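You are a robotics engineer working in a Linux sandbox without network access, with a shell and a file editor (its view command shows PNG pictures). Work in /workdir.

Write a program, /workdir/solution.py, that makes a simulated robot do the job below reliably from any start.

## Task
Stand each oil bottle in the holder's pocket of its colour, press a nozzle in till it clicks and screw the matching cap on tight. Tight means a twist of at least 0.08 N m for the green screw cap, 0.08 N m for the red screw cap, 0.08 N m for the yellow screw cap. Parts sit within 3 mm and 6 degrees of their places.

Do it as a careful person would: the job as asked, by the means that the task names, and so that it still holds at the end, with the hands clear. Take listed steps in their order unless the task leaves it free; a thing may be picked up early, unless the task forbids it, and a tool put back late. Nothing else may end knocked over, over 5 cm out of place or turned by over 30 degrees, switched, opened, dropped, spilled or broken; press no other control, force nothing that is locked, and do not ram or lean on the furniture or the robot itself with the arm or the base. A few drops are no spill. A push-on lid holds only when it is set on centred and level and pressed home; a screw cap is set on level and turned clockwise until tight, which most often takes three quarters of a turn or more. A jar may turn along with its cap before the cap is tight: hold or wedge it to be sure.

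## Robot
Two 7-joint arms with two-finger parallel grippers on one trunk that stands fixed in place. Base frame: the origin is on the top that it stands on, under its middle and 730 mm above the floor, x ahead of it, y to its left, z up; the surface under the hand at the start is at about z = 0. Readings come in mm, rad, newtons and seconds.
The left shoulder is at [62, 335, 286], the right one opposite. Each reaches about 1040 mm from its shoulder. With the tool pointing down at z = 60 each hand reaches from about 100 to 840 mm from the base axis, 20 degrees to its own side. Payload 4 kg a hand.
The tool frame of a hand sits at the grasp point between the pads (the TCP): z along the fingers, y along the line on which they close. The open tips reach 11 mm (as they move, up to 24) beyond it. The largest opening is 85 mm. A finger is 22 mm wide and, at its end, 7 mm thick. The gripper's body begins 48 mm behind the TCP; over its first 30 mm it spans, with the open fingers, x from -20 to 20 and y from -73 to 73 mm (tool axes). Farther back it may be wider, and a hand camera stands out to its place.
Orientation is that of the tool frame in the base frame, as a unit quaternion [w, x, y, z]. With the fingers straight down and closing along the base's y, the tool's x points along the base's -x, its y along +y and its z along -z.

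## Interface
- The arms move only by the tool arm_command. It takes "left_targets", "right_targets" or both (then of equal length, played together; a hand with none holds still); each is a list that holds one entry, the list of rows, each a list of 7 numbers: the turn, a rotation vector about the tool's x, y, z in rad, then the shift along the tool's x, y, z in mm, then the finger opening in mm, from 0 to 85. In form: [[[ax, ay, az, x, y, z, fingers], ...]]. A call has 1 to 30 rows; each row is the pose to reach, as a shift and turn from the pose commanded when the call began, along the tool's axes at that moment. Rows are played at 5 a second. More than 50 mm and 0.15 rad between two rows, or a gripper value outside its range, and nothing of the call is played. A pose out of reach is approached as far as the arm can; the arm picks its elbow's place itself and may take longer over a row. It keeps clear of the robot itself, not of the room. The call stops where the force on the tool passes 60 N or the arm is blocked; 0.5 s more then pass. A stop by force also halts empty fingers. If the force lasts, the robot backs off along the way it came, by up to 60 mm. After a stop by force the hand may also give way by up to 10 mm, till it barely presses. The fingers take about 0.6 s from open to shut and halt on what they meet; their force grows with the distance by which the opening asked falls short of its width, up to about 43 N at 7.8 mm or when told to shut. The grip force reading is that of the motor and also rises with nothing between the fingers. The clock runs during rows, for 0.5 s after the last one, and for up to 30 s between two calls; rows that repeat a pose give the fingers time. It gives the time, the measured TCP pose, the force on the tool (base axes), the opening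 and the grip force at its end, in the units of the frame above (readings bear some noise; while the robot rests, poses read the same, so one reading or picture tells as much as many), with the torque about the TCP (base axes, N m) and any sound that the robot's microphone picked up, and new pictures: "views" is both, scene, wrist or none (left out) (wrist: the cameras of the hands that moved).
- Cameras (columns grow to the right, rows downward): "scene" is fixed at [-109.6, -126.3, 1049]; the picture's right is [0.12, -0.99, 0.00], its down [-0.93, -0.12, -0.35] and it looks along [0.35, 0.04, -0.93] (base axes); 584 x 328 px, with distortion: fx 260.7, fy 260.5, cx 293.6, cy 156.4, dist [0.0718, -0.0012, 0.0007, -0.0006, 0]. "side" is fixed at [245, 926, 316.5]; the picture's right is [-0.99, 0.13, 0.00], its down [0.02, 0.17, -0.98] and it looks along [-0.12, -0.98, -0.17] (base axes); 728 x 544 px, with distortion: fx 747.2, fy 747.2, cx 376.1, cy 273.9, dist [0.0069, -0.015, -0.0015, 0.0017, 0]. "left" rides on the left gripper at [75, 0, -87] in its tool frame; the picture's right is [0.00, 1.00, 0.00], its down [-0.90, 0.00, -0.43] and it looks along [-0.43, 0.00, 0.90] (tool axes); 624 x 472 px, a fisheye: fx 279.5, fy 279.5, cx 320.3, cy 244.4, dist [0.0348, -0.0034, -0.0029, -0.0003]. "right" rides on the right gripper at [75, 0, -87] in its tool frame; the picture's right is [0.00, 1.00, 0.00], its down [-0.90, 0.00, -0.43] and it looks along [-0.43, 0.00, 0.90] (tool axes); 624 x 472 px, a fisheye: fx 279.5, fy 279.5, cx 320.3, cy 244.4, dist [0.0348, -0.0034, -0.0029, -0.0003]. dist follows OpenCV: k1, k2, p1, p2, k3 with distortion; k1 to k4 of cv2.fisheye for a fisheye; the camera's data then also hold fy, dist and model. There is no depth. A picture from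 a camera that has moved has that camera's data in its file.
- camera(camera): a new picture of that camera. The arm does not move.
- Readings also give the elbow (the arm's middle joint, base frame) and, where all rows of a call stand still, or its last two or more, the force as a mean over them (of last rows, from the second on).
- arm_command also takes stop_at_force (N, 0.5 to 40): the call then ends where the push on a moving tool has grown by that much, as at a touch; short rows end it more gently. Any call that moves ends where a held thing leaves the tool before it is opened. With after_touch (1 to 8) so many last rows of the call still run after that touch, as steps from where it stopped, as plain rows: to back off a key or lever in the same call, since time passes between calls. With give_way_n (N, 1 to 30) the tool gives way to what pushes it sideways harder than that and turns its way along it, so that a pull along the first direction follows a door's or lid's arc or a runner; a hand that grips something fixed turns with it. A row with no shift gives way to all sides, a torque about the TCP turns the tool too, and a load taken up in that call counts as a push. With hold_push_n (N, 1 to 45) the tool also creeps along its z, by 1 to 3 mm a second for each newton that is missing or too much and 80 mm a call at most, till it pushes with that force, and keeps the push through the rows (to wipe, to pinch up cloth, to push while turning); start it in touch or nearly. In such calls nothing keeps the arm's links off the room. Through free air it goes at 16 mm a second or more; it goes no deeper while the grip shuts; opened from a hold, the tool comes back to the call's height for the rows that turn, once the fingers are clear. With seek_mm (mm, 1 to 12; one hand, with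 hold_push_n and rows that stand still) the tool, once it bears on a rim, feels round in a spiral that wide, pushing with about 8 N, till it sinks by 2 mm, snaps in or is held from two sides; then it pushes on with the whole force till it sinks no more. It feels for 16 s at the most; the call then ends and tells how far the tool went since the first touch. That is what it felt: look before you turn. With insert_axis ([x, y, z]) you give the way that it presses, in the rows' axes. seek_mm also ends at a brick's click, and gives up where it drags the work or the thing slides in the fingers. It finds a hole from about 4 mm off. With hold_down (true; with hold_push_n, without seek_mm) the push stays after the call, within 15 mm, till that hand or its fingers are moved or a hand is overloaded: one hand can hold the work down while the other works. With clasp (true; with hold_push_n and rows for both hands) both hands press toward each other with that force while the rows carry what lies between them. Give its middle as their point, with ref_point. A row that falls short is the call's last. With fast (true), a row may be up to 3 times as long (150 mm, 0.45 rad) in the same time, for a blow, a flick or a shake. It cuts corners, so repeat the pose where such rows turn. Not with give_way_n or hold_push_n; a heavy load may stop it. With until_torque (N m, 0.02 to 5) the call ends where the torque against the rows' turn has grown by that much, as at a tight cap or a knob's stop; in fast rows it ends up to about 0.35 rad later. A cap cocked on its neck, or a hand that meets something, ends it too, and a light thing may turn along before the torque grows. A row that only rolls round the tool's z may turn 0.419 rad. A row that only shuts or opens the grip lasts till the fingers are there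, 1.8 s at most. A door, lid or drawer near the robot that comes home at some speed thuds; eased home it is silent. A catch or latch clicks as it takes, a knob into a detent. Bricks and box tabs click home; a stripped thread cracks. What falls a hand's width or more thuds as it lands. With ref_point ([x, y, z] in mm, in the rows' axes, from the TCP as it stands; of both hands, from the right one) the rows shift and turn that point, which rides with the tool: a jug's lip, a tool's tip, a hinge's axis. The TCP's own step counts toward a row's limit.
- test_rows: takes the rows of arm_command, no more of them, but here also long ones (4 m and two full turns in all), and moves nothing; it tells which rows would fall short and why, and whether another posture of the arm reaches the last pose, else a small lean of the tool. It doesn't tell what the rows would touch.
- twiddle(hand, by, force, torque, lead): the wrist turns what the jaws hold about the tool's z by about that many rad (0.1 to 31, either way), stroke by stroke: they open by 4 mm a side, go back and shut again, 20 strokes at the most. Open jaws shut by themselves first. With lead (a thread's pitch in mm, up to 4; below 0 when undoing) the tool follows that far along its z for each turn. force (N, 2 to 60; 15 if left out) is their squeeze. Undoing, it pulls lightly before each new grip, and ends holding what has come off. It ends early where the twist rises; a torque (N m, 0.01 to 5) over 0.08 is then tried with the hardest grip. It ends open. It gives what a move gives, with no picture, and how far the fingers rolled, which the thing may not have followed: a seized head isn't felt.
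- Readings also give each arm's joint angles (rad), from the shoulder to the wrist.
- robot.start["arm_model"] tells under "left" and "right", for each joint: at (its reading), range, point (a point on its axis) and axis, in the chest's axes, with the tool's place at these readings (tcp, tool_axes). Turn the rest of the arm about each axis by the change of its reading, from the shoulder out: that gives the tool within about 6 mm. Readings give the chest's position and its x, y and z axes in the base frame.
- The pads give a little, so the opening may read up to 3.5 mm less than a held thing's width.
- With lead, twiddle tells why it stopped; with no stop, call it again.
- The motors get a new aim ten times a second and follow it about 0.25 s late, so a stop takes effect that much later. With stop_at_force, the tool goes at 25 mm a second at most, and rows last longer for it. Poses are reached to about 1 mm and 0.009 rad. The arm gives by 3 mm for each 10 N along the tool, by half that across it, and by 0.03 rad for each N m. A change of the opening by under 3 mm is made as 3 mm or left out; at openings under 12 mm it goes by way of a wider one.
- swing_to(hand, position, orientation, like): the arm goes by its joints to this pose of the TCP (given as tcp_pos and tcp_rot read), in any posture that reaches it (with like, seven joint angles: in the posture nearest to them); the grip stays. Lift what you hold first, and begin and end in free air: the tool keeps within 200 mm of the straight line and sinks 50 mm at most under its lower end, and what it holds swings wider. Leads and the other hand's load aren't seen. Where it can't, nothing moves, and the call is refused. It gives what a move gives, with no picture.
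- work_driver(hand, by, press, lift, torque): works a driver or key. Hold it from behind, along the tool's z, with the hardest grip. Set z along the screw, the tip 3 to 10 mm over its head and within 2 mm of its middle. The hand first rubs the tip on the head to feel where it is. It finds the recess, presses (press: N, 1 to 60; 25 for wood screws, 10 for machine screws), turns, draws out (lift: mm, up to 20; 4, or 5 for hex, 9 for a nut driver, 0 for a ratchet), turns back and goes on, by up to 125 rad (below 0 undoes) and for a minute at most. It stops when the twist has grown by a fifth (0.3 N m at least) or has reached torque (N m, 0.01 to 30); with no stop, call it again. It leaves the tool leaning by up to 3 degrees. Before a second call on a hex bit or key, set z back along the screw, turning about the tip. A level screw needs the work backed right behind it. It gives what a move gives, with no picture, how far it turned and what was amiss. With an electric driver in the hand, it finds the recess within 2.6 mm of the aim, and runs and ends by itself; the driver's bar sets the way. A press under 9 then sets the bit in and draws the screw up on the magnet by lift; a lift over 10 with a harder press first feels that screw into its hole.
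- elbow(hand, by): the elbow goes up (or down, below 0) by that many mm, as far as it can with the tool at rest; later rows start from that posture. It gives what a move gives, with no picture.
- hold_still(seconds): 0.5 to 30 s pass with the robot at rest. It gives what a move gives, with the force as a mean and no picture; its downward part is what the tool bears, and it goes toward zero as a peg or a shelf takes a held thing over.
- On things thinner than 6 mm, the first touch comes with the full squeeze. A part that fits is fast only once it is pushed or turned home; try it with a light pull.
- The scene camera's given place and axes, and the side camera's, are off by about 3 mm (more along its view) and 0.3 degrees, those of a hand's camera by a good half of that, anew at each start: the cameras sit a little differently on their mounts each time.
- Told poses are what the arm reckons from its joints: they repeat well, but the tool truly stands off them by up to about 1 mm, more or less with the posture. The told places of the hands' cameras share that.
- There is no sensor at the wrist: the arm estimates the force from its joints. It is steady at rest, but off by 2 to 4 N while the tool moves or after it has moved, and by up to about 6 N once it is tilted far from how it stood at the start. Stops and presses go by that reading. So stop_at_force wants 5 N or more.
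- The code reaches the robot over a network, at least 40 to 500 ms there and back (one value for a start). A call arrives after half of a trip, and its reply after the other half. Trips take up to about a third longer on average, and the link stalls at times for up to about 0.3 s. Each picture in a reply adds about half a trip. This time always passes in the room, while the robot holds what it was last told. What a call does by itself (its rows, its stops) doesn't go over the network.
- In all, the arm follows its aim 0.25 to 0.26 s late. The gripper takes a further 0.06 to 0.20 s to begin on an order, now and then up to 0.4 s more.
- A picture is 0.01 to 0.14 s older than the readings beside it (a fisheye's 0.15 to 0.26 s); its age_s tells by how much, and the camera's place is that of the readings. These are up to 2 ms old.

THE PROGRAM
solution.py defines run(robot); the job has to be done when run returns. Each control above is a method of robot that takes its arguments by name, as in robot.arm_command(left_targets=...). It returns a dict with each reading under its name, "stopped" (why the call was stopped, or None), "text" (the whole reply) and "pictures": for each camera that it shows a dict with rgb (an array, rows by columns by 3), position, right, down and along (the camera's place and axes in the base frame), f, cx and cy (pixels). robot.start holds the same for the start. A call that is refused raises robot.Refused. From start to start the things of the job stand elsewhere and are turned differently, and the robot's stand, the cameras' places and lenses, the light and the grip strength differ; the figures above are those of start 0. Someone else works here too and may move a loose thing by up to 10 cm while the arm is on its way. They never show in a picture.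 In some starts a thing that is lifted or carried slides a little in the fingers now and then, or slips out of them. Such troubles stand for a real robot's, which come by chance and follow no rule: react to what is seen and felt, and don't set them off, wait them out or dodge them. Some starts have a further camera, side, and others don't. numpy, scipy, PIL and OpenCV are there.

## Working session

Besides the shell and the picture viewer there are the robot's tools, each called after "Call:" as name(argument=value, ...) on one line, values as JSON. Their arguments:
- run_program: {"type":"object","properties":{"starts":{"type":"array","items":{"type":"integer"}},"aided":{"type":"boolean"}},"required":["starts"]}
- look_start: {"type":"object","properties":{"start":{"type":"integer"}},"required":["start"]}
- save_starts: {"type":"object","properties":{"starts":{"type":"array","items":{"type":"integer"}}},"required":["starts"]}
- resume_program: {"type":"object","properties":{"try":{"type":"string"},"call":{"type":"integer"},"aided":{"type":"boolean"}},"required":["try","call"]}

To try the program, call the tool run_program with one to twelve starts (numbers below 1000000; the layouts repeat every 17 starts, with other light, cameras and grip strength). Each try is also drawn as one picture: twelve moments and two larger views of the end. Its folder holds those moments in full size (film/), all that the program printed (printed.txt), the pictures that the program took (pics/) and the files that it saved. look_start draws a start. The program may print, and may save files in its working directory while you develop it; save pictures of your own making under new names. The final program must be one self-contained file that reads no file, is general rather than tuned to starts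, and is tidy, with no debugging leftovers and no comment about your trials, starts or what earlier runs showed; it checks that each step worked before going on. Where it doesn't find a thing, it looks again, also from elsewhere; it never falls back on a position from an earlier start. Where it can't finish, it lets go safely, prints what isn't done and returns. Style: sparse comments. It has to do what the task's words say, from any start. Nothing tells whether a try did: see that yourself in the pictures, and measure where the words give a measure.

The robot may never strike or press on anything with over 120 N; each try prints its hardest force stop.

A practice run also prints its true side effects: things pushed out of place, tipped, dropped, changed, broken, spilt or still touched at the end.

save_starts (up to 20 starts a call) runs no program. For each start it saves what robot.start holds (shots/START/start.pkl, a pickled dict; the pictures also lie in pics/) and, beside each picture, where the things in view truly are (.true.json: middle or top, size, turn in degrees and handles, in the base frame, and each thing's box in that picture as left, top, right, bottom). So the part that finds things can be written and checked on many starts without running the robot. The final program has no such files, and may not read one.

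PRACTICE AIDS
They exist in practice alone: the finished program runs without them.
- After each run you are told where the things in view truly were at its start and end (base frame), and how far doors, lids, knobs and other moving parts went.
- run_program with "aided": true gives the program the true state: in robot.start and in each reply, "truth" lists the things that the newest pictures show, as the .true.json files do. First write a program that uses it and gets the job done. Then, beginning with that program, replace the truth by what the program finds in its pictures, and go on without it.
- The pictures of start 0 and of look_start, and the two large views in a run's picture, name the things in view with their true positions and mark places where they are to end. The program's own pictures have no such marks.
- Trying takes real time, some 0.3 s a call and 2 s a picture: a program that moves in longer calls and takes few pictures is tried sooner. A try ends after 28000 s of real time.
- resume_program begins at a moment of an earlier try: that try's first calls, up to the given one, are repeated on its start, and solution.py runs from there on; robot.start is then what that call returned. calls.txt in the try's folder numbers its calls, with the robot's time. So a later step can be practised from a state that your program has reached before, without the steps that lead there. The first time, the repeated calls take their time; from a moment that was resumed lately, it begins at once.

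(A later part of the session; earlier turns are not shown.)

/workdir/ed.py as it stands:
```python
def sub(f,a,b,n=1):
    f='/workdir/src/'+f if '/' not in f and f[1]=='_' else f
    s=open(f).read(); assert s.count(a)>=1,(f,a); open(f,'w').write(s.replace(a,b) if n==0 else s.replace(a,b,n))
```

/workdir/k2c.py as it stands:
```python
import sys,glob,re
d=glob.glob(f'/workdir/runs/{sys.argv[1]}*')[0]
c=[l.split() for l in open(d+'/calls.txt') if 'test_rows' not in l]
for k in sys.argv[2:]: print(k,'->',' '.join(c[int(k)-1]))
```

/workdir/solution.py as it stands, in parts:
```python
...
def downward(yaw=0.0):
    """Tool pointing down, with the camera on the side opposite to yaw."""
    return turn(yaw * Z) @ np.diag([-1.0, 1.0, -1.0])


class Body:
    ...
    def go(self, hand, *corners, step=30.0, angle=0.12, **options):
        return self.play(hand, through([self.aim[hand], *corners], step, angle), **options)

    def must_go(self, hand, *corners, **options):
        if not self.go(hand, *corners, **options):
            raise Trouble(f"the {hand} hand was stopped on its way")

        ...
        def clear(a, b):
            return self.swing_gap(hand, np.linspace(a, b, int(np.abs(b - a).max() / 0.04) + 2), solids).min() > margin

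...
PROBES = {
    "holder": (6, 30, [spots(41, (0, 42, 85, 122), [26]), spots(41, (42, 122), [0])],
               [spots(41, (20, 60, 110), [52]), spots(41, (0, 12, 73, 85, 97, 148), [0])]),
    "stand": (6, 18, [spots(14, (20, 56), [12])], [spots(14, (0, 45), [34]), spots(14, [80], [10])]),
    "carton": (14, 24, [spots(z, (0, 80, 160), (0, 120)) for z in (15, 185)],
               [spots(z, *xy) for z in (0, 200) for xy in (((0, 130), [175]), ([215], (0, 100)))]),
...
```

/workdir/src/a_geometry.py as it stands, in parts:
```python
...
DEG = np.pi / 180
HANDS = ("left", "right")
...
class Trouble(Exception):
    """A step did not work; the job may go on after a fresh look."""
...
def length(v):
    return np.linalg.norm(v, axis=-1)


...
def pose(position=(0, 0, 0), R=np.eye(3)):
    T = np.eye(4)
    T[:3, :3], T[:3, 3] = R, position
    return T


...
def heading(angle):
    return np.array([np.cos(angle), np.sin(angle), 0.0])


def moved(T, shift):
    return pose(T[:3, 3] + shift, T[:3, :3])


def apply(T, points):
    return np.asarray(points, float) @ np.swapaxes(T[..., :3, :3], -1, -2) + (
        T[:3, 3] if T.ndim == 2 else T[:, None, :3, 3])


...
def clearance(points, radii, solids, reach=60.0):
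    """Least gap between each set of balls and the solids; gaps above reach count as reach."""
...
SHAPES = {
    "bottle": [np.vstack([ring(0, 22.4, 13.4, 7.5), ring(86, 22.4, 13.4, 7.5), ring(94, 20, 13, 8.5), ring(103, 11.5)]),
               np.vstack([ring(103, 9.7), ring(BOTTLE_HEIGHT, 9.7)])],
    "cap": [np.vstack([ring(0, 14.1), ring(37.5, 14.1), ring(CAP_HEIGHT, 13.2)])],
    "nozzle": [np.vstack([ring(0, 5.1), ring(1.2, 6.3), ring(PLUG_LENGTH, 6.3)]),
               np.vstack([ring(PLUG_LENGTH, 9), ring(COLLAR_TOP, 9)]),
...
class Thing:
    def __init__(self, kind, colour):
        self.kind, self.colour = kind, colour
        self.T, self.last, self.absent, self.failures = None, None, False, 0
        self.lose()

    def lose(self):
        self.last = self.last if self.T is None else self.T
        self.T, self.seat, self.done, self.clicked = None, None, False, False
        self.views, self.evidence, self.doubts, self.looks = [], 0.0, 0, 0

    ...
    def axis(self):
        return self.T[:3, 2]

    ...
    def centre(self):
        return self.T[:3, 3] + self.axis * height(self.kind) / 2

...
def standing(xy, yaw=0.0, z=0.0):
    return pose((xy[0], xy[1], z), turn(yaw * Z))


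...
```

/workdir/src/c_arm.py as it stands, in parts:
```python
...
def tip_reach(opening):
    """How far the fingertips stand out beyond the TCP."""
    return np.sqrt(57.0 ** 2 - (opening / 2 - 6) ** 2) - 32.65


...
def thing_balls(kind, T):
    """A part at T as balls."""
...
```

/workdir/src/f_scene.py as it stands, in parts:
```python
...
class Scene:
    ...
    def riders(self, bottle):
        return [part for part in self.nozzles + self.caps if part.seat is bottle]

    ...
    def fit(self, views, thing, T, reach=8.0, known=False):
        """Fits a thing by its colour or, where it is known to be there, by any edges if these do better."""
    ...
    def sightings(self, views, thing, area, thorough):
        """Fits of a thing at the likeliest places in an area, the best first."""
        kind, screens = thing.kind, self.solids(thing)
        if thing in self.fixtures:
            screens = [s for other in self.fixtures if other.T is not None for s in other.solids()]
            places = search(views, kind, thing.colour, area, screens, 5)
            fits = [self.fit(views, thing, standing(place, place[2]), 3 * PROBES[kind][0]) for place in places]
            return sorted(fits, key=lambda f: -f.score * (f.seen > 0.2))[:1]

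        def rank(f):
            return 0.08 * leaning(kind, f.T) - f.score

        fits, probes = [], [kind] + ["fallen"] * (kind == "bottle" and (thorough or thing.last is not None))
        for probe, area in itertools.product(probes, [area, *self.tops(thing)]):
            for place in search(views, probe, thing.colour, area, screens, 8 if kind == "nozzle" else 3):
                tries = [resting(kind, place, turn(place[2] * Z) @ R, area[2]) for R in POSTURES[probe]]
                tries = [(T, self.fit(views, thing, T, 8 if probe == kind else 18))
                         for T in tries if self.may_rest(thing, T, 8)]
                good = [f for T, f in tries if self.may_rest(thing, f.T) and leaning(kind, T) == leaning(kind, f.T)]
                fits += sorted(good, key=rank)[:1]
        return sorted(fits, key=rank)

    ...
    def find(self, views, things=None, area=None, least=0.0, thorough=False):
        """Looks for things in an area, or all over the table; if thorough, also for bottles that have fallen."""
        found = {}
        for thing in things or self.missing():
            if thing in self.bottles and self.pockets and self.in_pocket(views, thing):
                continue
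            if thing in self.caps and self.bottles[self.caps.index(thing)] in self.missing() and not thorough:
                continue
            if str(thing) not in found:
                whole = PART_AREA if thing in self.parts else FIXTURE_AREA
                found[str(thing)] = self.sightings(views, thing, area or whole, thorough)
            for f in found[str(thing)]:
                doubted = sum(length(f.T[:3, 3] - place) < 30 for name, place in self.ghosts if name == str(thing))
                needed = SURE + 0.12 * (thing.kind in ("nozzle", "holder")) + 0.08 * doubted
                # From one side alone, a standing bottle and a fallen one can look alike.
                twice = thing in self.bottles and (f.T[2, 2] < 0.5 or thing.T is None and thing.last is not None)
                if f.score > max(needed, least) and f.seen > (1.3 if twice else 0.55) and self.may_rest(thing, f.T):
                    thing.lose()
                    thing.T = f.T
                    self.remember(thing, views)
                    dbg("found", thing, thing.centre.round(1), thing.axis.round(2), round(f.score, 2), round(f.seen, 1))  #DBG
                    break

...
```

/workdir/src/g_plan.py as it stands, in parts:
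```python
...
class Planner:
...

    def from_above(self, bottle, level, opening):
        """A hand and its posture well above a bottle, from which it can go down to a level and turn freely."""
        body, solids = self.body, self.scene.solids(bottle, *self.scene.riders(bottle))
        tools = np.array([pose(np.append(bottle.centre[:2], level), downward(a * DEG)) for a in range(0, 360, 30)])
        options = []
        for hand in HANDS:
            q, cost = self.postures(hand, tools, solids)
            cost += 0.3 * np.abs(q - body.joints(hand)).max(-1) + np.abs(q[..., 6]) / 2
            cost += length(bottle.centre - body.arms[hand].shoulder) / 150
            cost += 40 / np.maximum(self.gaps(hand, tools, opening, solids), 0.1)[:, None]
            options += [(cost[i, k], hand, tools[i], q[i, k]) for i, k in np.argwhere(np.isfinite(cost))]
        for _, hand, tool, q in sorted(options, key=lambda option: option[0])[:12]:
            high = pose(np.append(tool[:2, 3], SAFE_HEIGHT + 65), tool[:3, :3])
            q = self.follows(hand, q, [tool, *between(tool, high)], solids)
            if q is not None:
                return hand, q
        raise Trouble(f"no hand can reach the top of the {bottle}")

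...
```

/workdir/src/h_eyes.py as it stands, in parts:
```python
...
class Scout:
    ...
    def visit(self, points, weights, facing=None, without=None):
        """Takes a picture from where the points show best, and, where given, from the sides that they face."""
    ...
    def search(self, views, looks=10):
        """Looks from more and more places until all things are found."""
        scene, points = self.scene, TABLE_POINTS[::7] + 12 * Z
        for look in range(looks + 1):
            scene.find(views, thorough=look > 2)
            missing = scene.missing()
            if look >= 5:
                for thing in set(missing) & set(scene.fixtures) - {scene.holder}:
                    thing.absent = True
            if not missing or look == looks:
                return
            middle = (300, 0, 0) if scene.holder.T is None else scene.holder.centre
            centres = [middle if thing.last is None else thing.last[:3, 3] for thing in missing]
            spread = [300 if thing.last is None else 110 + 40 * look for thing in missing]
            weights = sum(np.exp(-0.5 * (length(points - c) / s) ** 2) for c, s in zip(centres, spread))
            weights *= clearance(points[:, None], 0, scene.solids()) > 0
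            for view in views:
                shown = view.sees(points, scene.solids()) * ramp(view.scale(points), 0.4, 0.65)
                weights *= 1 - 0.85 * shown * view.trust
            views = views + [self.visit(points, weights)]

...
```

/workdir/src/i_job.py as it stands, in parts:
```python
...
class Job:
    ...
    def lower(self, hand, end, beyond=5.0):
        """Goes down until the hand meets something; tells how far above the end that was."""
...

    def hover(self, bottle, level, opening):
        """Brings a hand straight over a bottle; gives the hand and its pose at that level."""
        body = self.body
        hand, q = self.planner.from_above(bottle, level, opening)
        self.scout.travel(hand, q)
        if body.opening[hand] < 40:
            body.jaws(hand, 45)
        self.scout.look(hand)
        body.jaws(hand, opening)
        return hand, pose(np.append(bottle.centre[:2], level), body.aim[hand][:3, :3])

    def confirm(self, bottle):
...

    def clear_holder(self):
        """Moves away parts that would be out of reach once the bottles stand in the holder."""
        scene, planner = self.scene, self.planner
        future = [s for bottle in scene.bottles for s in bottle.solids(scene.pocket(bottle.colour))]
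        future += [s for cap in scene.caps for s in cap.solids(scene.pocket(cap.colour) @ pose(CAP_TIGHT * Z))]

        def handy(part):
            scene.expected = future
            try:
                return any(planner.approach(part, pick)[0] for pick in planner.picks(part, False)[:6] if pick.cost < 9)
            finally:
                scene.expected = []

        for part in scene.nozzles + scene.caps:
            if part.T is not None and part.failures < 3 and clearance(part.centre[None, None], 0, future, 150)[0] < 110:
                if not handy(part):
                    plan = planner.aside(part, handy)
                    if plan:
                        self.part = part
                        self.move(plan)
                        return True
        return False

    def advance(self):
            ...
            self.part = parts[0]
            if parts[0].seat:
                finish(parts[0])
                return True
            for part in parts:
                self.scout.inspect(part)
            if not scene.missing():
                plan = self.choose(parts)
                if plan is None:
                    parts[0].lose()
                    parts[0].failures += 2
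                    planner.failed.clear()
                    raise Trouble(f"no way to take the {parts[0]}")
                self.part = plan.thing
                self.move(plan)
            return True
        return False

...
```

View /workdir/v/m.png

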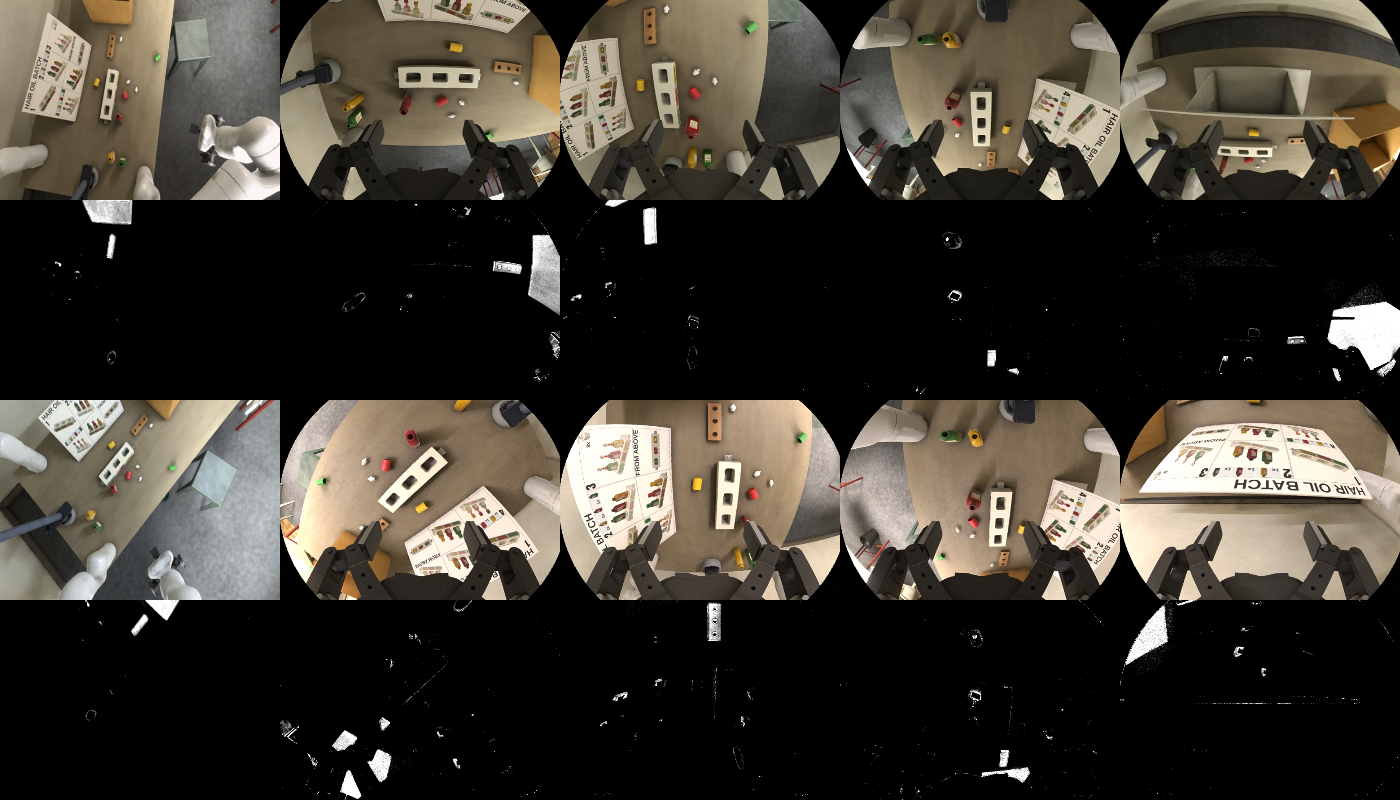

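```bash
cd /workdir && python3 - <<'E'
from ed import sub
sub('a_geometry.py','''        self.T, self.last, self.absent, self.failures = None, None, False, 0
''','''        self.T, self.last, self.glimpse, self.absent, self.failures = None, None, None, False, 0
''')
sub('f_scene.py','''            fits = [self.fit(views, thing, standing(place, place[2]), 3 * PROBES[kind][0]) for place in places]
''','''            thing.glimpse = standing(places[0], places[0][2]) if places else None
            fits = [self.fit(views, thing, standing(place, place[2]), 3 * PROBES[kind][0]) for place in places]
''')
sub('f_scene.py','''(thing.kind in ("nozzle", "holder"))''','''(thing.kind not in ("bottle", "cap", "stand"))''')
sub('h_eyes.py','''            middle = (300, 0, 0) if scene.holder.T is None else scene.holder.centre
''','''            glimpsed = [thing for thing in scene.fixtures[:2] if thing in missing and thing.glimpse is not None]
            if glimpsed and look % 2:
                corners = np.vstack([apply(thing.glimpse, SHAPES[thing.kind][0]) for thing in glimpsed])
                views = views + [self.visit(corners, np.ones(len(corners)))]
                continue
            middle = (300, 0, 0) if scene.holder.T is None else scene.holder.centre
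''')
sub('g_plan.py','''    def from_above(self, bottle, level, opening):
        """A hand and its posture well above a bottle, from which it can go down to a level and turn freely."""
        body, solids = self.body, self.scene.solids(bottle, *self.scene.riders(bottle))
        tools = np.array([pose(np.append(bottle.centre[:2], level), downward(a * DEG)) for a in range(0, 360, 30)])
''','''    def from_above(self, part, level, opening):
        """A hand and its posture well above a part, from which it can go down to a level and turn freely."""
        body, solids = self.body, self.scene.solids(part, *self.scene.riders(part))
        tools = np.array([pose(np.append(part.centre[:2], level), downward(a * DEG)) for a in range(0, 360, 30)])
''')
sub('g_plan.py','''            cost += length(bottle.centre - body.arms[hand].shoulder) / 150
            cost += 40 / np.maximum(self.gaps(hand, tools, opening, solids), 0.1)[:, None]
''','''            cost += length(part.centre - body.arms[hand].shoulder) / 150
            gaps = self.gaps(hand, tools, opening, solids, shifts=(0 * Z, 30 * Z, 60 * Z))[:, None]
            cost += np.where(gaps > 1, 40 / np.maximum(gaps, 1), np.inf)
''')
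sub('g_plan.py','''f"no hand can reach the top of the {bottle}"''','''f"no hand can reach the top of the {part}"''')
sub('i_job.py','''    def hover(self, bottle, level, opening):
        """Brings a hand straight over a bottle; gives the hand and its pose at that level."""
        body = self.body
        hand, q = self.planner.from_above(bottle, level, opening)
''','''    def hover(self, part, level, opening):
        """Brings a hand straight over a part; gives the hand and its pose at that level."""
        body = self.body
        hand, q = self.planner.from_above(part, level, opening)
''')
sub('i_job.py','''        return hand, pose(np.append(bottle.centre[:2], level), body.aim[hand][:3, :3])
''','''        return hand, pose(np.append(part.centre[:2], level), body.aim[hand][:3, :3])

    def drag(self, part):
        """Slides a lying part out of a corner, under the shut fingertips."""
        body, solids = self.body, self.scene.solids(part) + self.scene.posts
        balls, ways = thing_balls(part.kind, part.T), np.array([heading(a * DEG) for a in range(0, 360, 20)])
        room = [clearance(balls[:, :3] + by * ways[:, None], balls[:, 3], solids) for by in (15, 30, 45)]
        way = ways[np.argmax(np.min(room, 0) + np.mean(room, 0))]
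        hand, end = self.hover(part, part.centre[2] + 5 + tip_reach(0), 0)
        body.must_go(hand, moved(end, 40 * Z))
        if self.lower(hand, end, 0.0) > 1.5:
            body.go(hand, moved(body.aim[hand], -1.5 * Z))
            body.go(hand, moved(body.aim[hand], 45 * way), step=4, stop_at_force=15)
        body.go(hand, moved(body.aim[hand], 40 * Z), step=10)
''')
sub('i_job.py','''                if plan is None:
                    parts[0].lose()
                    parts[0].failures += 2
                    planner.failed.clear()
                    raise Trouble(f"no way to take the {parts[0]}")
''','''                if plan is None:
                    self.give_way(parts[0])
''')
sub('i_job.py','''    def clear_holder(self):
''','''    def give_way(self, part):
        """With no plan for a part, finds it afresh; if that has been tried, shifts it first."""
        self.planner.failed.clear()
        part.failures += 1
        try:
            if part.failures > 2 and abs(part.axis[2]) < 0.9:
                self.drag(part)
        finally:
            part.lose()
        raise Trouble(f"no way to take the {part}")

    def clear_holder(self):
''')
E
sed -i 's/give_way(/start_over(/' src/i_job.py; cat > exp_resume.py <<'E'
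_run = run
def run(robot):
    pics = {h: robot.camera(camera=h)['pictures'][h] for h in HANDS}
    robot.start['pictures'] = pics
    _run(robot)
E
python3 k2c.py 026_start114 87; python3 build.py exp_resume.py; tail -30 solution.py; grep -n "def thing_balls" -A12 src/*.py; grep -n "def hand_balls" -A26 src/c_arm.py
```

```text
87 -> 96 173.9 s arm_command


def dbg_truth(body, thing, near):
    ts = [t for t in body.reading.get("truth") or [] if thing.kind in t["name"] and "stand" not in t["name"]
          and thing.colour in (t["name"].split()[0], _NAMES.get(t["name"].split()[0]))]
    return min(ts, key=lambda t: length(t["centre"] - near), default=None)


def dbg_slide(job, hand, thing, held):
    tool, c0 = job.body.tool(hand), apply(held, Z * height(thing.kind) / 2)
    t = dbg_truth(job.body, thing, apply(tool, c0))
    if t and thing.kind != "bottle":
        b = min((b for b in job.body.reading["truth"] if "bottle" in b["name"]), key=lambda b: length(np.subtract(b["centre"], t["centre"])[:2]), default=None)
        if b: dbg("off", thing.kind, *np.subtract(t["centre"], b["centre"])[:2])
    if t: dbg("hand", thing, "-", f"TRUE {(apply(inverse(tool), t['centre']) - c0).round(1)} tilt {t['tilt']} (expected {np.arccos(np.clip((tool @ held)[2, 2], -1, 1)) / DEG:.0f})")


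def dbg_end(job):
    _sys.stdout.close()
    _sys.stdout = _DBG["out"]
    dbg_save(_DBG["start"])
    lines = [l.strip() for l in open("out.txt") if not l.startswith("  ")]
    print(" | ".join(lines)[-600:], f"| real {_time.time() - _DBG['t0']:.0f}")


_run = run
def run(robot):
    pics = {h: robot.camera(camera=h)['pictures'][h] for h in HANDS}
    robot.start['pictures'] = pics
    _run(robot)
src/c_arm.py:54:def thing_balls(kind, T):
src/c_arm.py-55-    """A part at T as balls."""
src/c_arm.py-56-    balls = {"nozzle": [(0, 0, 6, 7), (0, 0, 13, 10), (0, 0, 23, 4.5)],
src/c_arm.py-57-             "cap": [(*p, 5) for z in (4, 19, 35) for p in ring(z, 10, n=3)],
src/c_arm.py-58-             "bottle": [(*p, 5) for z in range(4, 95, 12) for p in ring(z, 18.5, 9.5, 2, n=2)] + [(0, 0, 110, 12)]}
src/c_arm.py-59-    balls = np.array(balls[kind], float)
src/c_arm.py-60-    return np.c_[apply(T, balls[:, :3]), balls[:, 3]]
src/c_arm.py-61-
src/c_arm.py-62-
src/c_arm.py-63-def hand_clearance(poses, balls, solids, floor=0.0):
src/c_arm.py-64-    """Gap between balls that ride with the tool and the solids; the gap to the table counts floor more."""
src/c_arm.py-65-    points = apply(poses, balls[:, :3])
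src/c_arm.py-66-    table = (points[..., 2] - balls[:, 3]).min(-1) + floor
22:def hand_balls(opening):
23-    """The hand as balls (x, y, z, radius) in the tool frame."""
24-    half, tip = opening / 2, tip_reach(opening)
25-    a, b, c, d = finger_joints(opening)
26-    finger = [(x, half + y, tip - z, 1) for x in (-10, -3.3, 3.3, 10) for y in (1, 6.5) for z in (1, 9, 18, 28)]
27-    finger += [(x, half + 10, tip - z, 3) for x in (-5, 5) for z in (11, 20, 30)]
28-    finger += [(x, *p, 7) for x in (-13, 13) for p in np.linspace(a, b, 5)]
29-    finger += [(x, *p, 7.5) for x in (-8, 8) for p in [*np.linspace(c, d, 5), (b + d) / 2]]
30-    finger += [(0, 22, -86, 20), (-45, 5, -95, 14), (-45, 5, -109, 14), (60, 10, -152, 17), (60, 30, -152, 17)]
31-    body = [(27 * np.cos(t), 27 * np.sin(t), -114, 12) for t in np.arange(8) * np.pi / 4]
32-    body += [(0, 0, -96, 30), (81, 0, -99, 21), (54, 0, -113, 8), (0, 0, -309, 56)]
33-    body += [(0, 0, z, 41) for z in (-145, -175, -205, -235, -265)]
34-    finger = np.array(finger, float)
35-    balls = np.vstack([finger, finger * (1, -1, 1, 1), body])
36-    balls[:, 3] += np.clip(-balls[:, 2] / 25, 0, 6)
37-    return balls
38-
39-
40-def finger_solids(tool, opening):
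41-    """What of a hand can hide things from its own camera."""
42-    half, tip = opening / 2, tip_reach(opening)
43-    a, b, c, d = finger_joints(opening)
44-    solids = [Solid(tool @ pose((0, 0, -92)), (34, 45, 29), 0.0)]
45-    for side in (1, -1):
46-        solids.append(Solid(tool @ pose((0, side * (half + 4.2), tip - 19)), (11.6, 4, 19.8), 0.0))
47-        solids.append(Solid(tool @ pose((0, side * (half + 11), tip - 27)), (8, 4, 20), 0.0))
48-        for p, q, wide in ((a, b, 20.5), (c, d, 15), (b, d, 15)):
```

Call:
resume_program(try="026_start114", call=96, aided=true)

```text
start 114: the program ran to its end; ended at 1285 s after 440 calls; force stops 0; side effects: none; picture: runs/033_start114/film.png
truly, at the start (base frame, mm): amla oil bottle middle [160.0, 98.0, 59.0], turned 91.0 degrees; hibiscus oil bottle middle [220.0, 308.0, 59.0], turned 5.0 degrees; sesame oil bottle middle [277.0, 311.0, 59.0], turned 82.0 degrees; white nozzle middle [329.0, 51.0, 9.0], turned -98.0 degrees; green screw cap middle [167.0, -154.0, 14.0], turned -159.0 degrees; white nozzle middle [272.0, 86.0, 9.0], turned -178.0 degrees; red screw cap middle [280.0, -19.0, 14.0], turned -37.0 degrees; white nozzle middle [414.0, -51.0, 9.0], turned -54.0 degrees; yellow screw cap middle [45.0, -129.0, 14.0], turned 77.0 degrees; leaflet middle [505.0, 228.0, 133.0], turned -89.0 degrees; nozzle stand middle [255.0, -135.0, 7.0], turned -90.0 degrees; spare carton middle [300.0, -450.0, 100.0], turned -83.0 degrees
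truly, at the end (base frame, mm): amla oil bottle middle [210.0, 216.0, 67.0], turned 89.0 degrees; hibiscus oil bottle middle [210.0, 130.0, 67.0], turned 89.0 degrees; sesame oil bottle middle [210.0, 45.0, 67.0], turned -92.0 degrees; white nozzle middle [210.0, 216.0, 132.0], turned -87.0 degrees; green screw cap middle [210.0, 216.0, 130.0], turned -150.0 degrees; red screw cap middle [210.0, 130.0, 130.0], turned -32.0 degrees; white nozzle middle [210.0, 130.0, 132.0], turned -19.0 degrees; yellow screw cap middle [210.0, 45.0, 130.0], turned 58.0 degrees; spare carton middle [300.0, -450.0, 100.0], turned -83.0 degrees
no way to take the yellow bottle; trying again | no hand can reach the top of the yellow bottle; trying again | no hand can reach the top of the yellow bottle; trying again | no way to take the yellow bottle; trying again | All three bottles are in place, plugged and capped. | real 1151
```

```bash
cd /workdir; grep -v "^  \.\[" runs/033_start114/out.txt | cut -c1-160 | head -50; n=$(grep -n "no way to take" runs/033_start114/out.txt | tail -1 | cut -d: -f1); sed -n "$((n-16)),$((n+8))p" runs/033_start114/out.txt | cut -c1-190
```

```text
  # found white leaflet [506.6 227.5 132.5] [0. 0. 1.] 0.83 1.0
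  # found wood carton [ 295.6 -448.8  100. ] [0. 0. 1.] 0.85 1.2
  # found white nozzle [389.4 290.9   9. ] [-0.97  0.24  0.  ] 0.65 0.9
  # found white holder [209.1 130.   20.5] [0. 0. 1.] 0.64 1.3
  # found white nozzle [326.8  50.3   9. ] [ 0.99 -0.13  0.  ] 0.94 1.2
  # found white nozzle [412.5 -50.9   9. ] [-0.6  0.8  0. ] 0.93 1.2
  # found yellow bottle [385.1 283.9  13.4] [-0.04  1.    0.  ] 0.69 1.7
  # found green cap [ 165.9 -153.7   14.1] [0.94 0.33 0.  ] 0.89 1.9
  # found red cap [278.1 -19.   14.1] [-0.79  0.61  0.  ] 0.88 3.0
  # found yellow cap [  43.3 -128.1   14.1] [-0.29 -0.96  0.  ] 0.75 2.2
  # labels [[0.0, 0.0, 0.0], [0.0, 0.0, 0.0], [0.1, 0.0, 0.0]]
  # labels [[0.0, 0.0, 1.0], [0.0, 0.9, 0.0], [1.0, 0.0, 0.0]]
no way to take the yellow bottle; trying again
  # doubt white nozzle 0.41 0.88 13.4
  # found yellow bottle [386.1 280.4  13.4] [ 0.02 -1.    0.  ] 0.64 1.9
  # turned yellow bottle [-0.04  1.    0.  ] 0.59 0.73
no hand can reach the top of the yellow bottle; trying again
  # doubt white nozzle 0.42 1.0 8.6
  # found yellow bottle [385.3 281.2  13.4] [ 0.02 -1.    0.  ] 0.54 2.0
no hand can reach the top of the yellow bottle; trying again
  # doubt white nozzle 0.42 1.0 0.4
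  # lost white nozzle
  # found white nozzle [321.2 140.9   9. ] [-0.02  1.    0.  ] 0.95 1.0
  # found yellow bottle [385.2 284.8  13.4] [-0.04  1.    0.  ] 0.73 2.0
  # lower 9.3
no way to take the yellow bottle; trying again
  # found yellow bottle [340.2 284.9  13.4] [-0.04  1.    0.  ] 0.64 2.0
  # ===== yellow bottle left to white holder tilts 50 40
  # close yellow bottle 0.76 1.0 [-0.2 -0.   0. ] [-0.6 -0.3  0. ]
  # width 46.1 46.0
  # hand yellow bottle - TRUE [ 1.   0.3 -0.4] tilt 0 (expected 0)
  # lower 0.1
  # ===== white nozzle right to yellow bottle tilts 20 70
  # close white nozzle 0.92 1.0 [-0.  -0.8  0. ] [-0.4 -1.   0. ]
  # width 17.7 18.0
  # off nozzle 1.0 0.0
  # hand white nozzle - TRUE [-0.4  0.8 -0.4] tilt 0 (expected 0)
  # lower 6.1
  # push 3.6 False
  # lower 2.6
  # push 4.6 True
  # ===== yellow cap left to yellow bottle tilts 10 80
  # close yellow cap 0.96 1.0 [0.  0.1 0. ] [0.2 0.1 0. ]
  # width 27.5 28.0
  # off cap -1.0 1.0
  # hand yellow cap - TRUE [-0.   0.2 -0.8] tilt 0 (expected 0)
  # lower -0.2
  # lower -0.5
  # pinch 28.1
  # lower -0.0
  # lost white nozzle
  # found white nozzle [321.2 140.9   9. ] [-0.02  1.    0.  ] 0.95 1.0
  .[92] t502.3 swing_to left  p[395.3, 324.4, 296.7] tilt0 F[-0.7, -1.5, -0.9] w85.3/0.0 dq 0.07  
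  .[93] t507.2 swing_to left  p[294.9, 529.6, 405.6] tilt0 F[-1.2, 0.0, -1.0] w85.3/0.0 dq 0.36  
  .[96] t521.7 swing_to left  p[439.8, 460.2, 260.1] tilt0 F[-2.0, -0.8, -0.6] w85.3/0.0 dq 0.00  
  # found yellow bottle [385.2 284.8  13.4] [-0.04  1.    0.  ] 0.73 2.0
  .[99] t532.2 swing_to left  p[416.2, 366.7, 227.4] tilt3 F[-1.9, -0.5, 0.5] w85.3/0.1 dq 0.04  
  .[100] t535.6 swing_to left  p[385.3, 284.7, 224.9] tilt0 F[-0.7, 0.3, -0.4] w85.3/0.0 dq 0.04  
  .[103] t539.5 arm_command left  p[385.3, 284.8, 224.9] tilt0 F[-0.8, 0.3, -0.4] w0.0/36.7  
  .[104] t541.2 arm_command left  p[385.3, 284.6, 82.3] tilt0 F[-0.4, -0.2, 0.3] w0.0/37.1  
  .[105] t543.9 arm_command left {'stop_at_force': 6} p[385.9, 284.6, 51.7] tilt0 F[-0.8, 0.1, -0.6] w0.0/36.6 stopped in row 10 (left hand): the force on the tool changed by as muc 
  .[106] t545.0 arm_command left {'stop_at_force': 6} p[386.1, 284.7, 51.7] tilt0 F[0.7, -0.4, -1.2] w0.0/36.7 stopped in row 2 (left hand): the force on the tool changed by as much 
  # lower 9.3
  .[107] t545.8 arm_command left  p[386.2, 284.7, 51.6] tilt0 F[0.8, 0.0, 2.0] w0.0/36.5  
  .[108] t548.8 arm_command left {'stop_at_force': 15} p[341.0, 285.0, 51.8] tilt0 F[0.0, 0.6, 3.2] w0.0/36.8  
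  .[109] t550.4 arm_command left  p[340.2, 284.8, 90.8] tilt0 F[-1.8, -1.3, -1.1] w0.0/37.0  
no way to take the yellow bottle; trying again
  .[110] t551.9 arm_command left  p[340.5, 285.0, 203.9] tilt0 F[-1.7, 0.4, -1.1] w0.0/36.4  
  .[113] t557.8 swing_to left  p[355.7, 427.0, 286.0] tilt5 F[-1.9, -0.5, 0.7] w0.0/36.7 dq 0.02  
  .[114] t560.8 swing_to left  p[295.4, 530.3, 406.0] tilt0 F[-1.0, -1.0, -1.0] w0.0/36.4 dq 0.26  
  .[117] t567.4 swing_to right  p[494.0, -233.1, 354.3] tilt1 F[-1.4, -1.3, -0.6] w85.3/0.1 dq 0.05  
  .[118] t570.5 swing_to right  p[299.8, 179.9, 259.8] tilt0 F[1.2, -3.0, -1.3] w85.3/0.1 dq 0.05  
  # found yellow bottle [340.2 284.9  13.4] [-0.04  1.    0.  ] 0.64 2.0
  # ===== yellow bottle left to white holder tilts 50 40
  .[121] t580.9 swing_to right  p[482.2, -89.2, 328.0] tilt0 F[0.0, -0.8, 0.0] w85.3/0.2 dq 0.03  
```

```bash
cd /workdir && cat runs/025_start107/printed.txt; cat runs/025_start111/printed.txt; grep -H "test_rows\|did not get\|can't make\|was stopped" runs/0{17,18,20,24,26}_*/out.txt | cut -c1-330; sed -n 64,175p src/c_arm.py
```

```text
the left hand did not get to the white nozzle; trying again
the left arm can't make that move; trying again
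the white nozzle slipped out of the left hand; trying again
Not done: the yellow bottle has no nozzle clicked in; the yellow bottle has no cap screwed tight
the left hand did not get to the green cap; trying again
the left arm can't make that move; trying again
the left arm can't make that move; trying again
the left arm can't make that move; trying again
the green cap is not where it was; trying again
All three bottles are in place, plugged and capped.
runs/017_start56/out.txt:the left arm can't make that move; trying again
runs/018_start58/out.txt:the left hand was stopped with the white nozzle; trying again
runs/018_start58/out.txt:the left hand was stopped with the white nozzle; trying again
runs/018_start58/out.txt:the left hand was stopped with the white nozzle; trying again
runs/018_start58/out.txt:the left hand was stopped with the white nozzle; trying again
runs/018_start58/out.txt:the right hand was stopped with the white nozzle; trying again
runs/018_start58/out.txt:the right hand was stopped with the white nozzle; trying again
runs/018_start58/out.txt:the right hand was stopped with the white nozzle; trying again
runs/018_start60/out.txt:the left arm can't make that move; trying again
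runs/018_start60/out.txt:the left arm can't make that move; trying again
runs/018_start60/out.txt:the left arm can't make that move; trying again
runs/018_start60/out.txt:the left arm can't make that move; trying again
runs/020_start59/out.txt:  # test_rows right hand would fall short: row 3, 4, 5 (row 3: the arm would meet the robot's body; short by 11.0 mm and 0.0 rad; another posture of the arm reaches the last pose)
runs/020_start59/out.txt:  # test_rows right hand would fall short: row 2, 3, 4, 5, 6 (row 2: the arm would meet the robot's body; short by 25.0 mm and 0.0 rad; another posture of the arm reaches the last pose)
runs/024_start90/out.txt:  # test_rows left hand would fall short: row 10 (row 10: the arm would meet the robot's body; short by 6.0 mm and 0.0 rad; another posture of the arm reaches the last pose)
runs/024_start90/out.txt:the left arm can't make that move; trying again
runs/024_start93/out.txt:  # test_rows left hand would fall short: row 5 (row 5: the arm would meet the robot's body; short by 23.0 mm and 0.0 rad; another posture of the arm reaches the last pose)
runs/024_start93/out.txt:  # test_rows left hand would fall short: row 2, 3, 4, 5, 6 (row 2: the arm would meet the robot's body; short by 9.0 mm and 0.0 rad; no clear posture reaches the last pose from here; it does with the tool turned by [-0.035, -0.035, -0.262] rad about the base axes)
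runs/024_start94/out.txt:  # test_rows left hand would fall short: row 9 (row 9: the arm would meet the robot's body; short by 3.0 mm and 0.0 rad; another posture of the arm reaches the last pose)
runs/024_start94/out.txt:the left arm can't make that move; trying again
runs/024_start94/out.txt:the left hand did not get to the green cap; trying again
runs/024_start94/out.txt:  # test_rows left hand would fall short: row 9 (row 9: the arm would meet the robot's body; short by 18.0 mm and 0.0 rad; another posture of the arm reaches the last pose)
runs/024_start94/out.txt:the left arm can't make that move; trying again
runs/024_start94/out.txt:  # test_rows left hand would fall short: row 9 (row 9: the arm would meet the robot's body; short by 19.0 mm and 0.0 rad; another posture of the arm reaches the last pose)
runs/024_start94/out.txt:the left arm can't make that move; trying again
runs/026_start107/out.txt:the left hand did not get to the white nozzle; trying again
runs/026_start107/out.txt:the left hand did not get to the white nozzle; trying again
runs/026_start112/out.txt:  # test_rows left hand would fall short: row 5, 6 (row 5: joint 6 at its end (1 is at the shoulder); short by 8.0 mm and 0.0 rad; no clear posture reaches the last pose from here; it does with the tool turned by [-0.209, -0.175, 0.0] rad about the base axes)
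runs/026_start112/out.txt:  # test_rows left hand would fall short: row 3, 4, 5, 6 (row 3: joint 4, 6 at its end (1 is at the shoulder); short by 8.0 mm and 0.0 rad; no clear posture reaches the last pose from here; it does with the tool turned by [-0.401, -0.332, 0.0] rad about the base axes)
runs/026_start112/out.txt:  # test_rows left hand would fall short: row 3, 4, 5, 6 (row 3: joint 4, 6 at its end (1 is at the shoulder); short by 12.0 mm and 0.0 rad; no clear posture reaches the last pose from here; it does with the tool turned by [-0.401, -0.332, 0.0] rad about the base axes)
    """Gap between balls that ride with the tool and the solids; the gap to the table counts floor more."""
    points = apply(poses, balls[:, :3])
    table = (points[..., 2] - balls[:, 3]).min(-1) + floor
    return np.minimum(clearance(points, balls[:, 3], solids, 40.0), table)


def euler_zyz(R):
    """Both sets of z-y-z Euler angles of a rotation."""
    a = np.stack([np.arctan2(R[..., 1, 2], R[..., 0, 2]), np.arccos(np.clip(R[..., 2, 2], -1, 1)),
                  np.arctan2(R[..., 2, 1], -R[..., 2, 0])], -1)
    return a, np.stack([wrap(a[..., 0] + np.pi), -a[..., 1], wrap(a[..., 2] + np.pi)], -1)


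def wrap(angle):
    return (angle + np.pi) % (2 * np.pi) - np.pi


class Arm:
    """Kinematics of one arm."""

    def __init__(self, hand, start):
        model = start["arm_model"][hand]
        chest = pose(start["chest position"], np.array(start["chest axes"]).T)
        self.hand, self.side = hand, 1 if hand == "left" else -1
        self.at, self.limits = np.array(model["at"]), np.array(model["range"])
        self.points = apply(chest, model["point"])
        self.axes = unit(np.array(model["axis"]) @ chest[:3, :3].T)
        _, y, z = np.array(model["tool_axes"])
        self.tool = chest @ pose(model["tcp"], frame(y, z))
        tool, points, axes = (a[0] for a in self.forward(np.zeros((1, 7))))
        self.signs = np.sign(axes.sum(1))
        self.tool_at_zero = tool[:3, :3]
        self.shoulder = np.append(points[0, :2], points[1, 2])
        self.upper, self.fore, self.wrist = np.diff([points[1, 2], points[3, 2], points[5, 2], tool[2, 3]])
        self.column = [rod(self.shoulder * (1, 1, 0), self.shoulder - 60 * Z, 47),
                       rod(self.shoulder - 75 * Z, self.shoulder + 60 * Z, 68),
                       Solid(pose(self.shoulder * (1, 1, 0) + (-40, 0, 45)), (14, 28, 45), 0.0)]

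    def forward(self, q):
        """Tool poses, joint points and joint axes for rows of joint angles."""
        R, shift, points, axes = np.tile(np.eye(3), (len(q), 1, 1)), np.zeros((len(q), 3)), [], []
        for point, axis, angle in zip(self.points, self.axes, (q - self.at).T):
            points.append(R @ point + shift)
            axes.append(R @ axis)
            K = np.cross(np.eye(3), axis)
            R = R @ (np.eye(3) + np.sin(angle)[:, None, None] * K + (1 - np.cos(angle))[:, None, None] * (K @ K))
            shift = points[-1] - R @ point
        tool = np.tile(np.eye(4), (len(q), 1, 1))
        tool[:, :3, :3], tool[:, :3, 3] = R @ self.tool[:3, :3], R @ self.tool[:3, 3] + shift
        return tool, np.stack(points, 1), np.stack(axes, 1)

    def solve(self, poses, swivel):
        """Approximate joint angles with the elbow swivelled away from straight up; NaN where out of reach."""
        reach = poses[:, :3, 3] - self.wrist * poses[:, :3, 2] - self.shoulder
        span = length(reach)
        along = reach / span[:, None]
        with np.errstate(invalid="ignore"):
            lift = np.arccos((self.upper ** 2 + span ** 2 - self.fore ** 2) / (2 * self.upper * span))[:, None]
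        across = unit(np.cross(Z, along))
        out = np.cos(swivel) * np.cross(along, across) + np.sin(swivel) * across
        upper = np.cos(lift) * along + np.sin(lift) * out
        fore = (reach - self.upper * upper) / self.fore
        hinge = unit(np.cross(upper, fore)) * self.signs[3]
        a, b = euler_zyz(frame(hinge, upper))
        shoulder = np.where(np.abs(a[:, 2:]) < np.abs(b[:, 2:]), a, b)
        a, b = euler_zyz(np.swapaxes(frame(hinge, fore), 1, 2) @ poses[:, :3, :3] @ self.tool_at_zero.T)
        wrist = np.where(np.abs(a[:, :1]) < np.abs(b[:, :1]) + 1.2 * np.sign(a[:, 1:2] * self.signs[5]), a, b)
        bend = np.arccos(np.clip((upper * fore).sum(1), -1, 1)) * self.signs[3]
        return np.c_[shoulder, bend, wrist] * self.signs

    def slack(self, q):
        """Distance of the nearest joint from its end; negative where q is not a posture."""
        return np.nan_to_num(np.minimum(q - self.limits[:, 0], self.limits[:, 1] - q).min(-1), nan=-1.0)

    def follow(self, q, poses):
        """Postures in which the arm goes through the poses with the least joint motion, or None."""
        postures = []
        for goal in poses:
            for _ in range(8):
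                tool, points, axes = (a[0] for a in self.forward(q[None]))
                error = np.r_[(goal[:3, 3] - tool[:3, 3]) / 300, turn_vector(goal[:3, :3] @ tool[:3, :3].T)]
                if length(error) < 0.004:
                    break
                J = np.c_[np.cross(axes, tool[:3, 3] - points) / 300, axes].T
                q = q + J.T @ np.linalg.solve(J @ J.T + 1e-3 * np.eye(6), error)
            else:
                return None
            if self.slack(q) < 0.03 or q[3] < 0.3:
                return None
            postures.append(q)
        return np.array(postures)

    def link_solids(self, q, opening):
        tool, points, _ = (a[0] for a in self.forward(q[None]))
        hand = Solid(tool @ pose((15, 0, -72)), (85, max(48, opening / 2 + 32), 97), 30.0)
        return [rod(points[1], points[3], 52), rod(points[3], points[5], 50), hand,
                rod(points[3] - 55 * Z, points[3] + 55 * Z, 62),
                rod(points[5] - 50 * tool[:3, 2], points[6], 50)]

    def link_clearance(self, q, solids):
        """Gap between the arm's two long links and the solids, the table, or its own hand."""
        tool, points, _ = self.forward(q)
        shoulder, elbow, wrist = points[:, 1], points[:, 3], points[:, 5]
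        upper = np.linspace(shoulder, elbow, 8, axis=1)[:, 2:]
        links = np.concatenate([upper, np.linspace(elbow, wrist, 7, axis=1)[:, 1:]], 1)
        radii = np.array([48, 48, 48, 48, 52, 62, 52, 48, 44, 44, 48, 54])
        gap = np.minimum(clearance(links, radii, solids), (links[..., 2] - radii).min(1))
        hand = apply(tool, [(0, 0, -220), (0, 0, -140), (0, 0, -50), (70, 0, -110), (60, 0, -150)])
        own = length(hand[:, :, None] - upper[:, None]) - np.array([42, 55, 60, 28, 45])[:, None] - 50
        return np.minimum(gap, own.min((1, 2)))
```

```bash
cd /workdir && grep -n -B14 -A3 "did not get to" runs/026_start107/out.txt | cut -c1-230; grep -n -B12 -A2 "did not get to" runs/024_start94/out.txt | cut -c1-230; grep -n "" runs/025_start107/calls.txt | tail -3; ls runs/025_start107/pics | grep png | tr '\n' ' '
```

```text
184-  .[194] t399.6 arm_command left  p[259.6, 79.9, 159.5] tilt1 F[-5.7, 7.0, 55.8] w11.2/2.7  
185-  .[195] t400.5 arm_command left  p[259.4, 79.7, 160.2] tilt0 F[0.7, 1.8, 4.6] w10.4/0.1  
186-  # push 0.9 False
187-  .[196] t401.9 arm_command left  p[259.2, 80.5, 196.9] tilt0 F[-1.8, -0.7, 1.7] w10.4/0.0  
188-  # ===== white nozzle left to None tilts 51 51
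189-  .[197] t408.0 swing_to left  p[150.4, -146.6, 243.1] tilt35 F[1.9, 1.1, 2.5] w10.4/0.0 dq 0.02  
190-  .[198] t410.5 swing_to left  p[118.2, -204.0, 223.8] tilt47 F[0.1, 2.2, 0.9] w10.4/0.0 dq 0.01  
191-  .[199] t413.1 swing_to left  p[134.0, -195.5, 212.3] tilt51 F[-0.3, 0.2, 0.4] w10.4/0.1 dq 0.03  
192-  .[202] t417.6 arm_command left  p[146.5, -265.2, 62.6] tilt51 F[1.9, 1.9, 2.6] w30.4/0.0  
193-  # close white nozzle 0.83 1.0 [0.1 0.2 0. ] [-0.4 -0.2  0. ]
194-  .[205] t420.2 arm_command left  p[148.2, -265.4, 63.1] tilt51 F[2.4, 1.6, 1.8] w30.4/0.1  
195-  .[206] t423.1 arm_command left {'stop_at_force': 8} p[154.2, -302.2, 32.3] tilt51 F[3.4, 1.5, 0.8] w30.4/0.0  {'left hand out of reach, approached as far as the arm can': "row 11 (row 11: the arm would meet the robot's body;
196-  .[207] t424.1 arm_command left {'stop_at_force': 8} p[154.4, -303.6, 32.5] tilt51 F[3.0, -0.2, 0.5] w30.4/0.1  {'left hand out of reach, approached as far as the arm can': "row 2 (row 2: the arm would meet the robot's body; 
197-  .[208] t425.5 arm_command left  p[148.1, -264.5, 63.2] tilt51 F[0.7, 0.6, 1.7] w30.4/0.1  
198:the left hand did not get to the white nozzle; trying again
199-  .[209] t427.5 arm_command left  p[136.6, -196.6, 207.2] tilt51 F[1.1, 0.3, 1.6] w30.4/0.0  
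200-  # found white nozzle [ 154.8 -320.     9. ] [ 0.35 -0.94  0.  ] 0.85 1.0
201-  # ===== white nozzle left to None tilts 30 30
202-  .[212] t434.7 swing_to left  p[169.7, -237.8, 187.7] tilt44 F[1.6, 0.8, 1.8] w30.4/0.1 dq 0.04  
203-  .[213] t437.2 swing_to left  p[227.8, -240.3, 239.4] tilt38 F[0.9, 3.0, 0.8] w30.4/0.0 dq 0.01  
204-  .[214] t438.9 swing_to left  p[165.3, -251.5, 209.7] tilt30 F[0.3, 2.5, 1.0] w30.4/0.1 dq 0.01  
205-  .[217] t442.6 arm_command left  p[160.1, -287.1, 76.0] tilt30 F[0.2, 2.6, 0.4] w34.3/0.0  
206-  # close white nozzle 0.86 1.0 [-0.2  0.2  0. ] [-0.6  0.2  0. ]
207-  .[220] t445.2 arm_command left  p[157.8, -286.1, 76.3] tilt30 F[1.7, 1.0, -0.2] w34.3/0.0  
208-  .[221] t447.9 arm_command left {'stop_at_force': 8} p[155.3, -308.1, 37.9] tilt30 F[0.7, 0.9, 1.6] w34.3/0.0  {'left hand out of reach, approached as far as the arm can': "row 10 (row 10: the arm would meet the robot's body;
209-  .[222] t448.7 arm_command left {'stop_at_force': 8} p[155.3, -308.1, 38.2] tilt30 F[0.7, 0.9, 1.6] w34.3/0.0  {'left hand out of reach, approached as far as the arm can': "row 1 (row 1: the arm would meet the robot's body; s
210-  .[223] t449.9 arm_command left  p[157.1, -286.0, 75.9] tilt30 F[0.6, 1.7, 1.5] w34.3/0.1  
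211:the left hand did not get to the white nozzle; trying again
212-  .[224] t451.7 arm_command left  p[161.5, -251.0, 205.1] tilt30 F[1.2, 2.1, 1.1] w34.3/0.0  
213-  # found white nozzle [ 154.5 -319.9    9. ] [ 0.38 -0.93  0.  ] 0.91 1.0
214-  # ===== white nozzle left to None tilts 45 45
295-  .[295] t760.7 swing_to left  p[170.2, -163.9, 243.9] tilt18 F[1.6, 0.7, 0.7] w0.0/40.2 dq 0.02  
296-  .[296] t763.6 swing_to left  p[187.0, -271.9, 215.8] tilt33 F[1.2, 1.1, 1.1] w0.0/40.5 dq 0.05  
297-  # test_rows left hand would fall short: row 9 (row 9: the arm would meet the robot's body; short by 3.0 mm and 0.0 rad; another posture of the arm reaches the last pose)
298-the left arm can't make that move; trying again
299-  # ===== green cap left to None tilts 33 33
300-  .[299] t777.8 swing_to left  p[187.2, -271.9, 216.0] tilt33 F[0.1, 0.8, 1.6] w0.0/40.4 dq 0.03  
301-  .[302] t783.1 arm_command left  p[172.4, -309.5, 78.1] tilt33 F[1.2, 0.6, 2.1] w40.0/0.0  
302-  # close green cap 0.92 1.0 [0.1 0.3 0. ] [0.4 0.5 0. ]
303-  .[305] t786.5 arm_command left  p[172.0, -309.1, 78.4] tilt33 F[0.9, 0.5, 1.8] w40.0/0.2  
304-  .[306] t789.5 arm_command left {'stop_at_force': 8} p[161.5, -332.9, 39.1] tilt33 F[-0.2, 1.8, 0.9] w40.0/0.0  {'left hand out of reach, approached as far as the arm can': "row 11 (row 11: the arm would meet the robot's body
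305-  .[307] t790.7 arm_command left {'stop_at_force': 8} p[161.9, -332.8, 39.6] tilt33 F[-0.1, 1.7, 0.9] w40.0/0.1  {'left hand out of reach, approached as far as the arm can': "row 1 (row 1: the arm would meet the robot's body; 
306-  .[308] t792.4 arm_command left  p[172.0, -309.4, 77.5] tilt33 F[2.0, -0.1, 0.2] w40.0/0.1  
307:the left hand did not get to the green cap; trying again
308-  .[309] t794.8 arm_command left  p[187.0, -272.3, 210.2] tilt33 F[2.1, 0.9, 1.5] w40.0/0.0  
309-  # found green cap [ 155.2 -343.9   14.1] [ 0.03 -1.    0.  ] 0.85 1.0
478:478 1149.9 s camera
479:479 1157.3 s swing_to
480:480 1162.9 s swing_to
000_left.png 000_right.png 000_scene.png 000_side.png 009_scene.png 011_left.png 013_right.png 018_left.png 022_left.png 027_left.png 032_left.png 037_left.png 048_right.png 053_right.png 058_right.png 071_right.png 081_left.png 086_left.png 098_left.png 105_left.png 107_left.png 112_scene.png 116_left.png 126_right.png 130_right.png 141_right.png 148_right.png 152_right.png 174_right.png 184_left.png 203_left.png 207_left.png 225_left.png 232_left.png 251_left.png 255_left.png 263_left.png 269_left.png 276_left.png 281_left.png 292_left.png 299_scene.png 305_left.png 308_left.png 316_right.png 321_right.png 327_right.png 331_right.png 335_right.png 342_left.png 346_left.png 350_left.png 354_left.png 358_left.png 368_left.png 372_left.png 389_left.png 393_left.png 404_left.png 409_left.png 424_left.png 428_scene.png 434_left.png 438_left.png 444_right.png 449_right.png 454_right.png 458_right.png 463_left.png 469_left.png 474_left.png 477_left.png 479_left.png 483_scene.png 487_left.png 490_left.png 496_right.png 500_right.png 505_right.png 509_right.png 515_left.png 520_left.png 523_left.png 527_left.png 
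```

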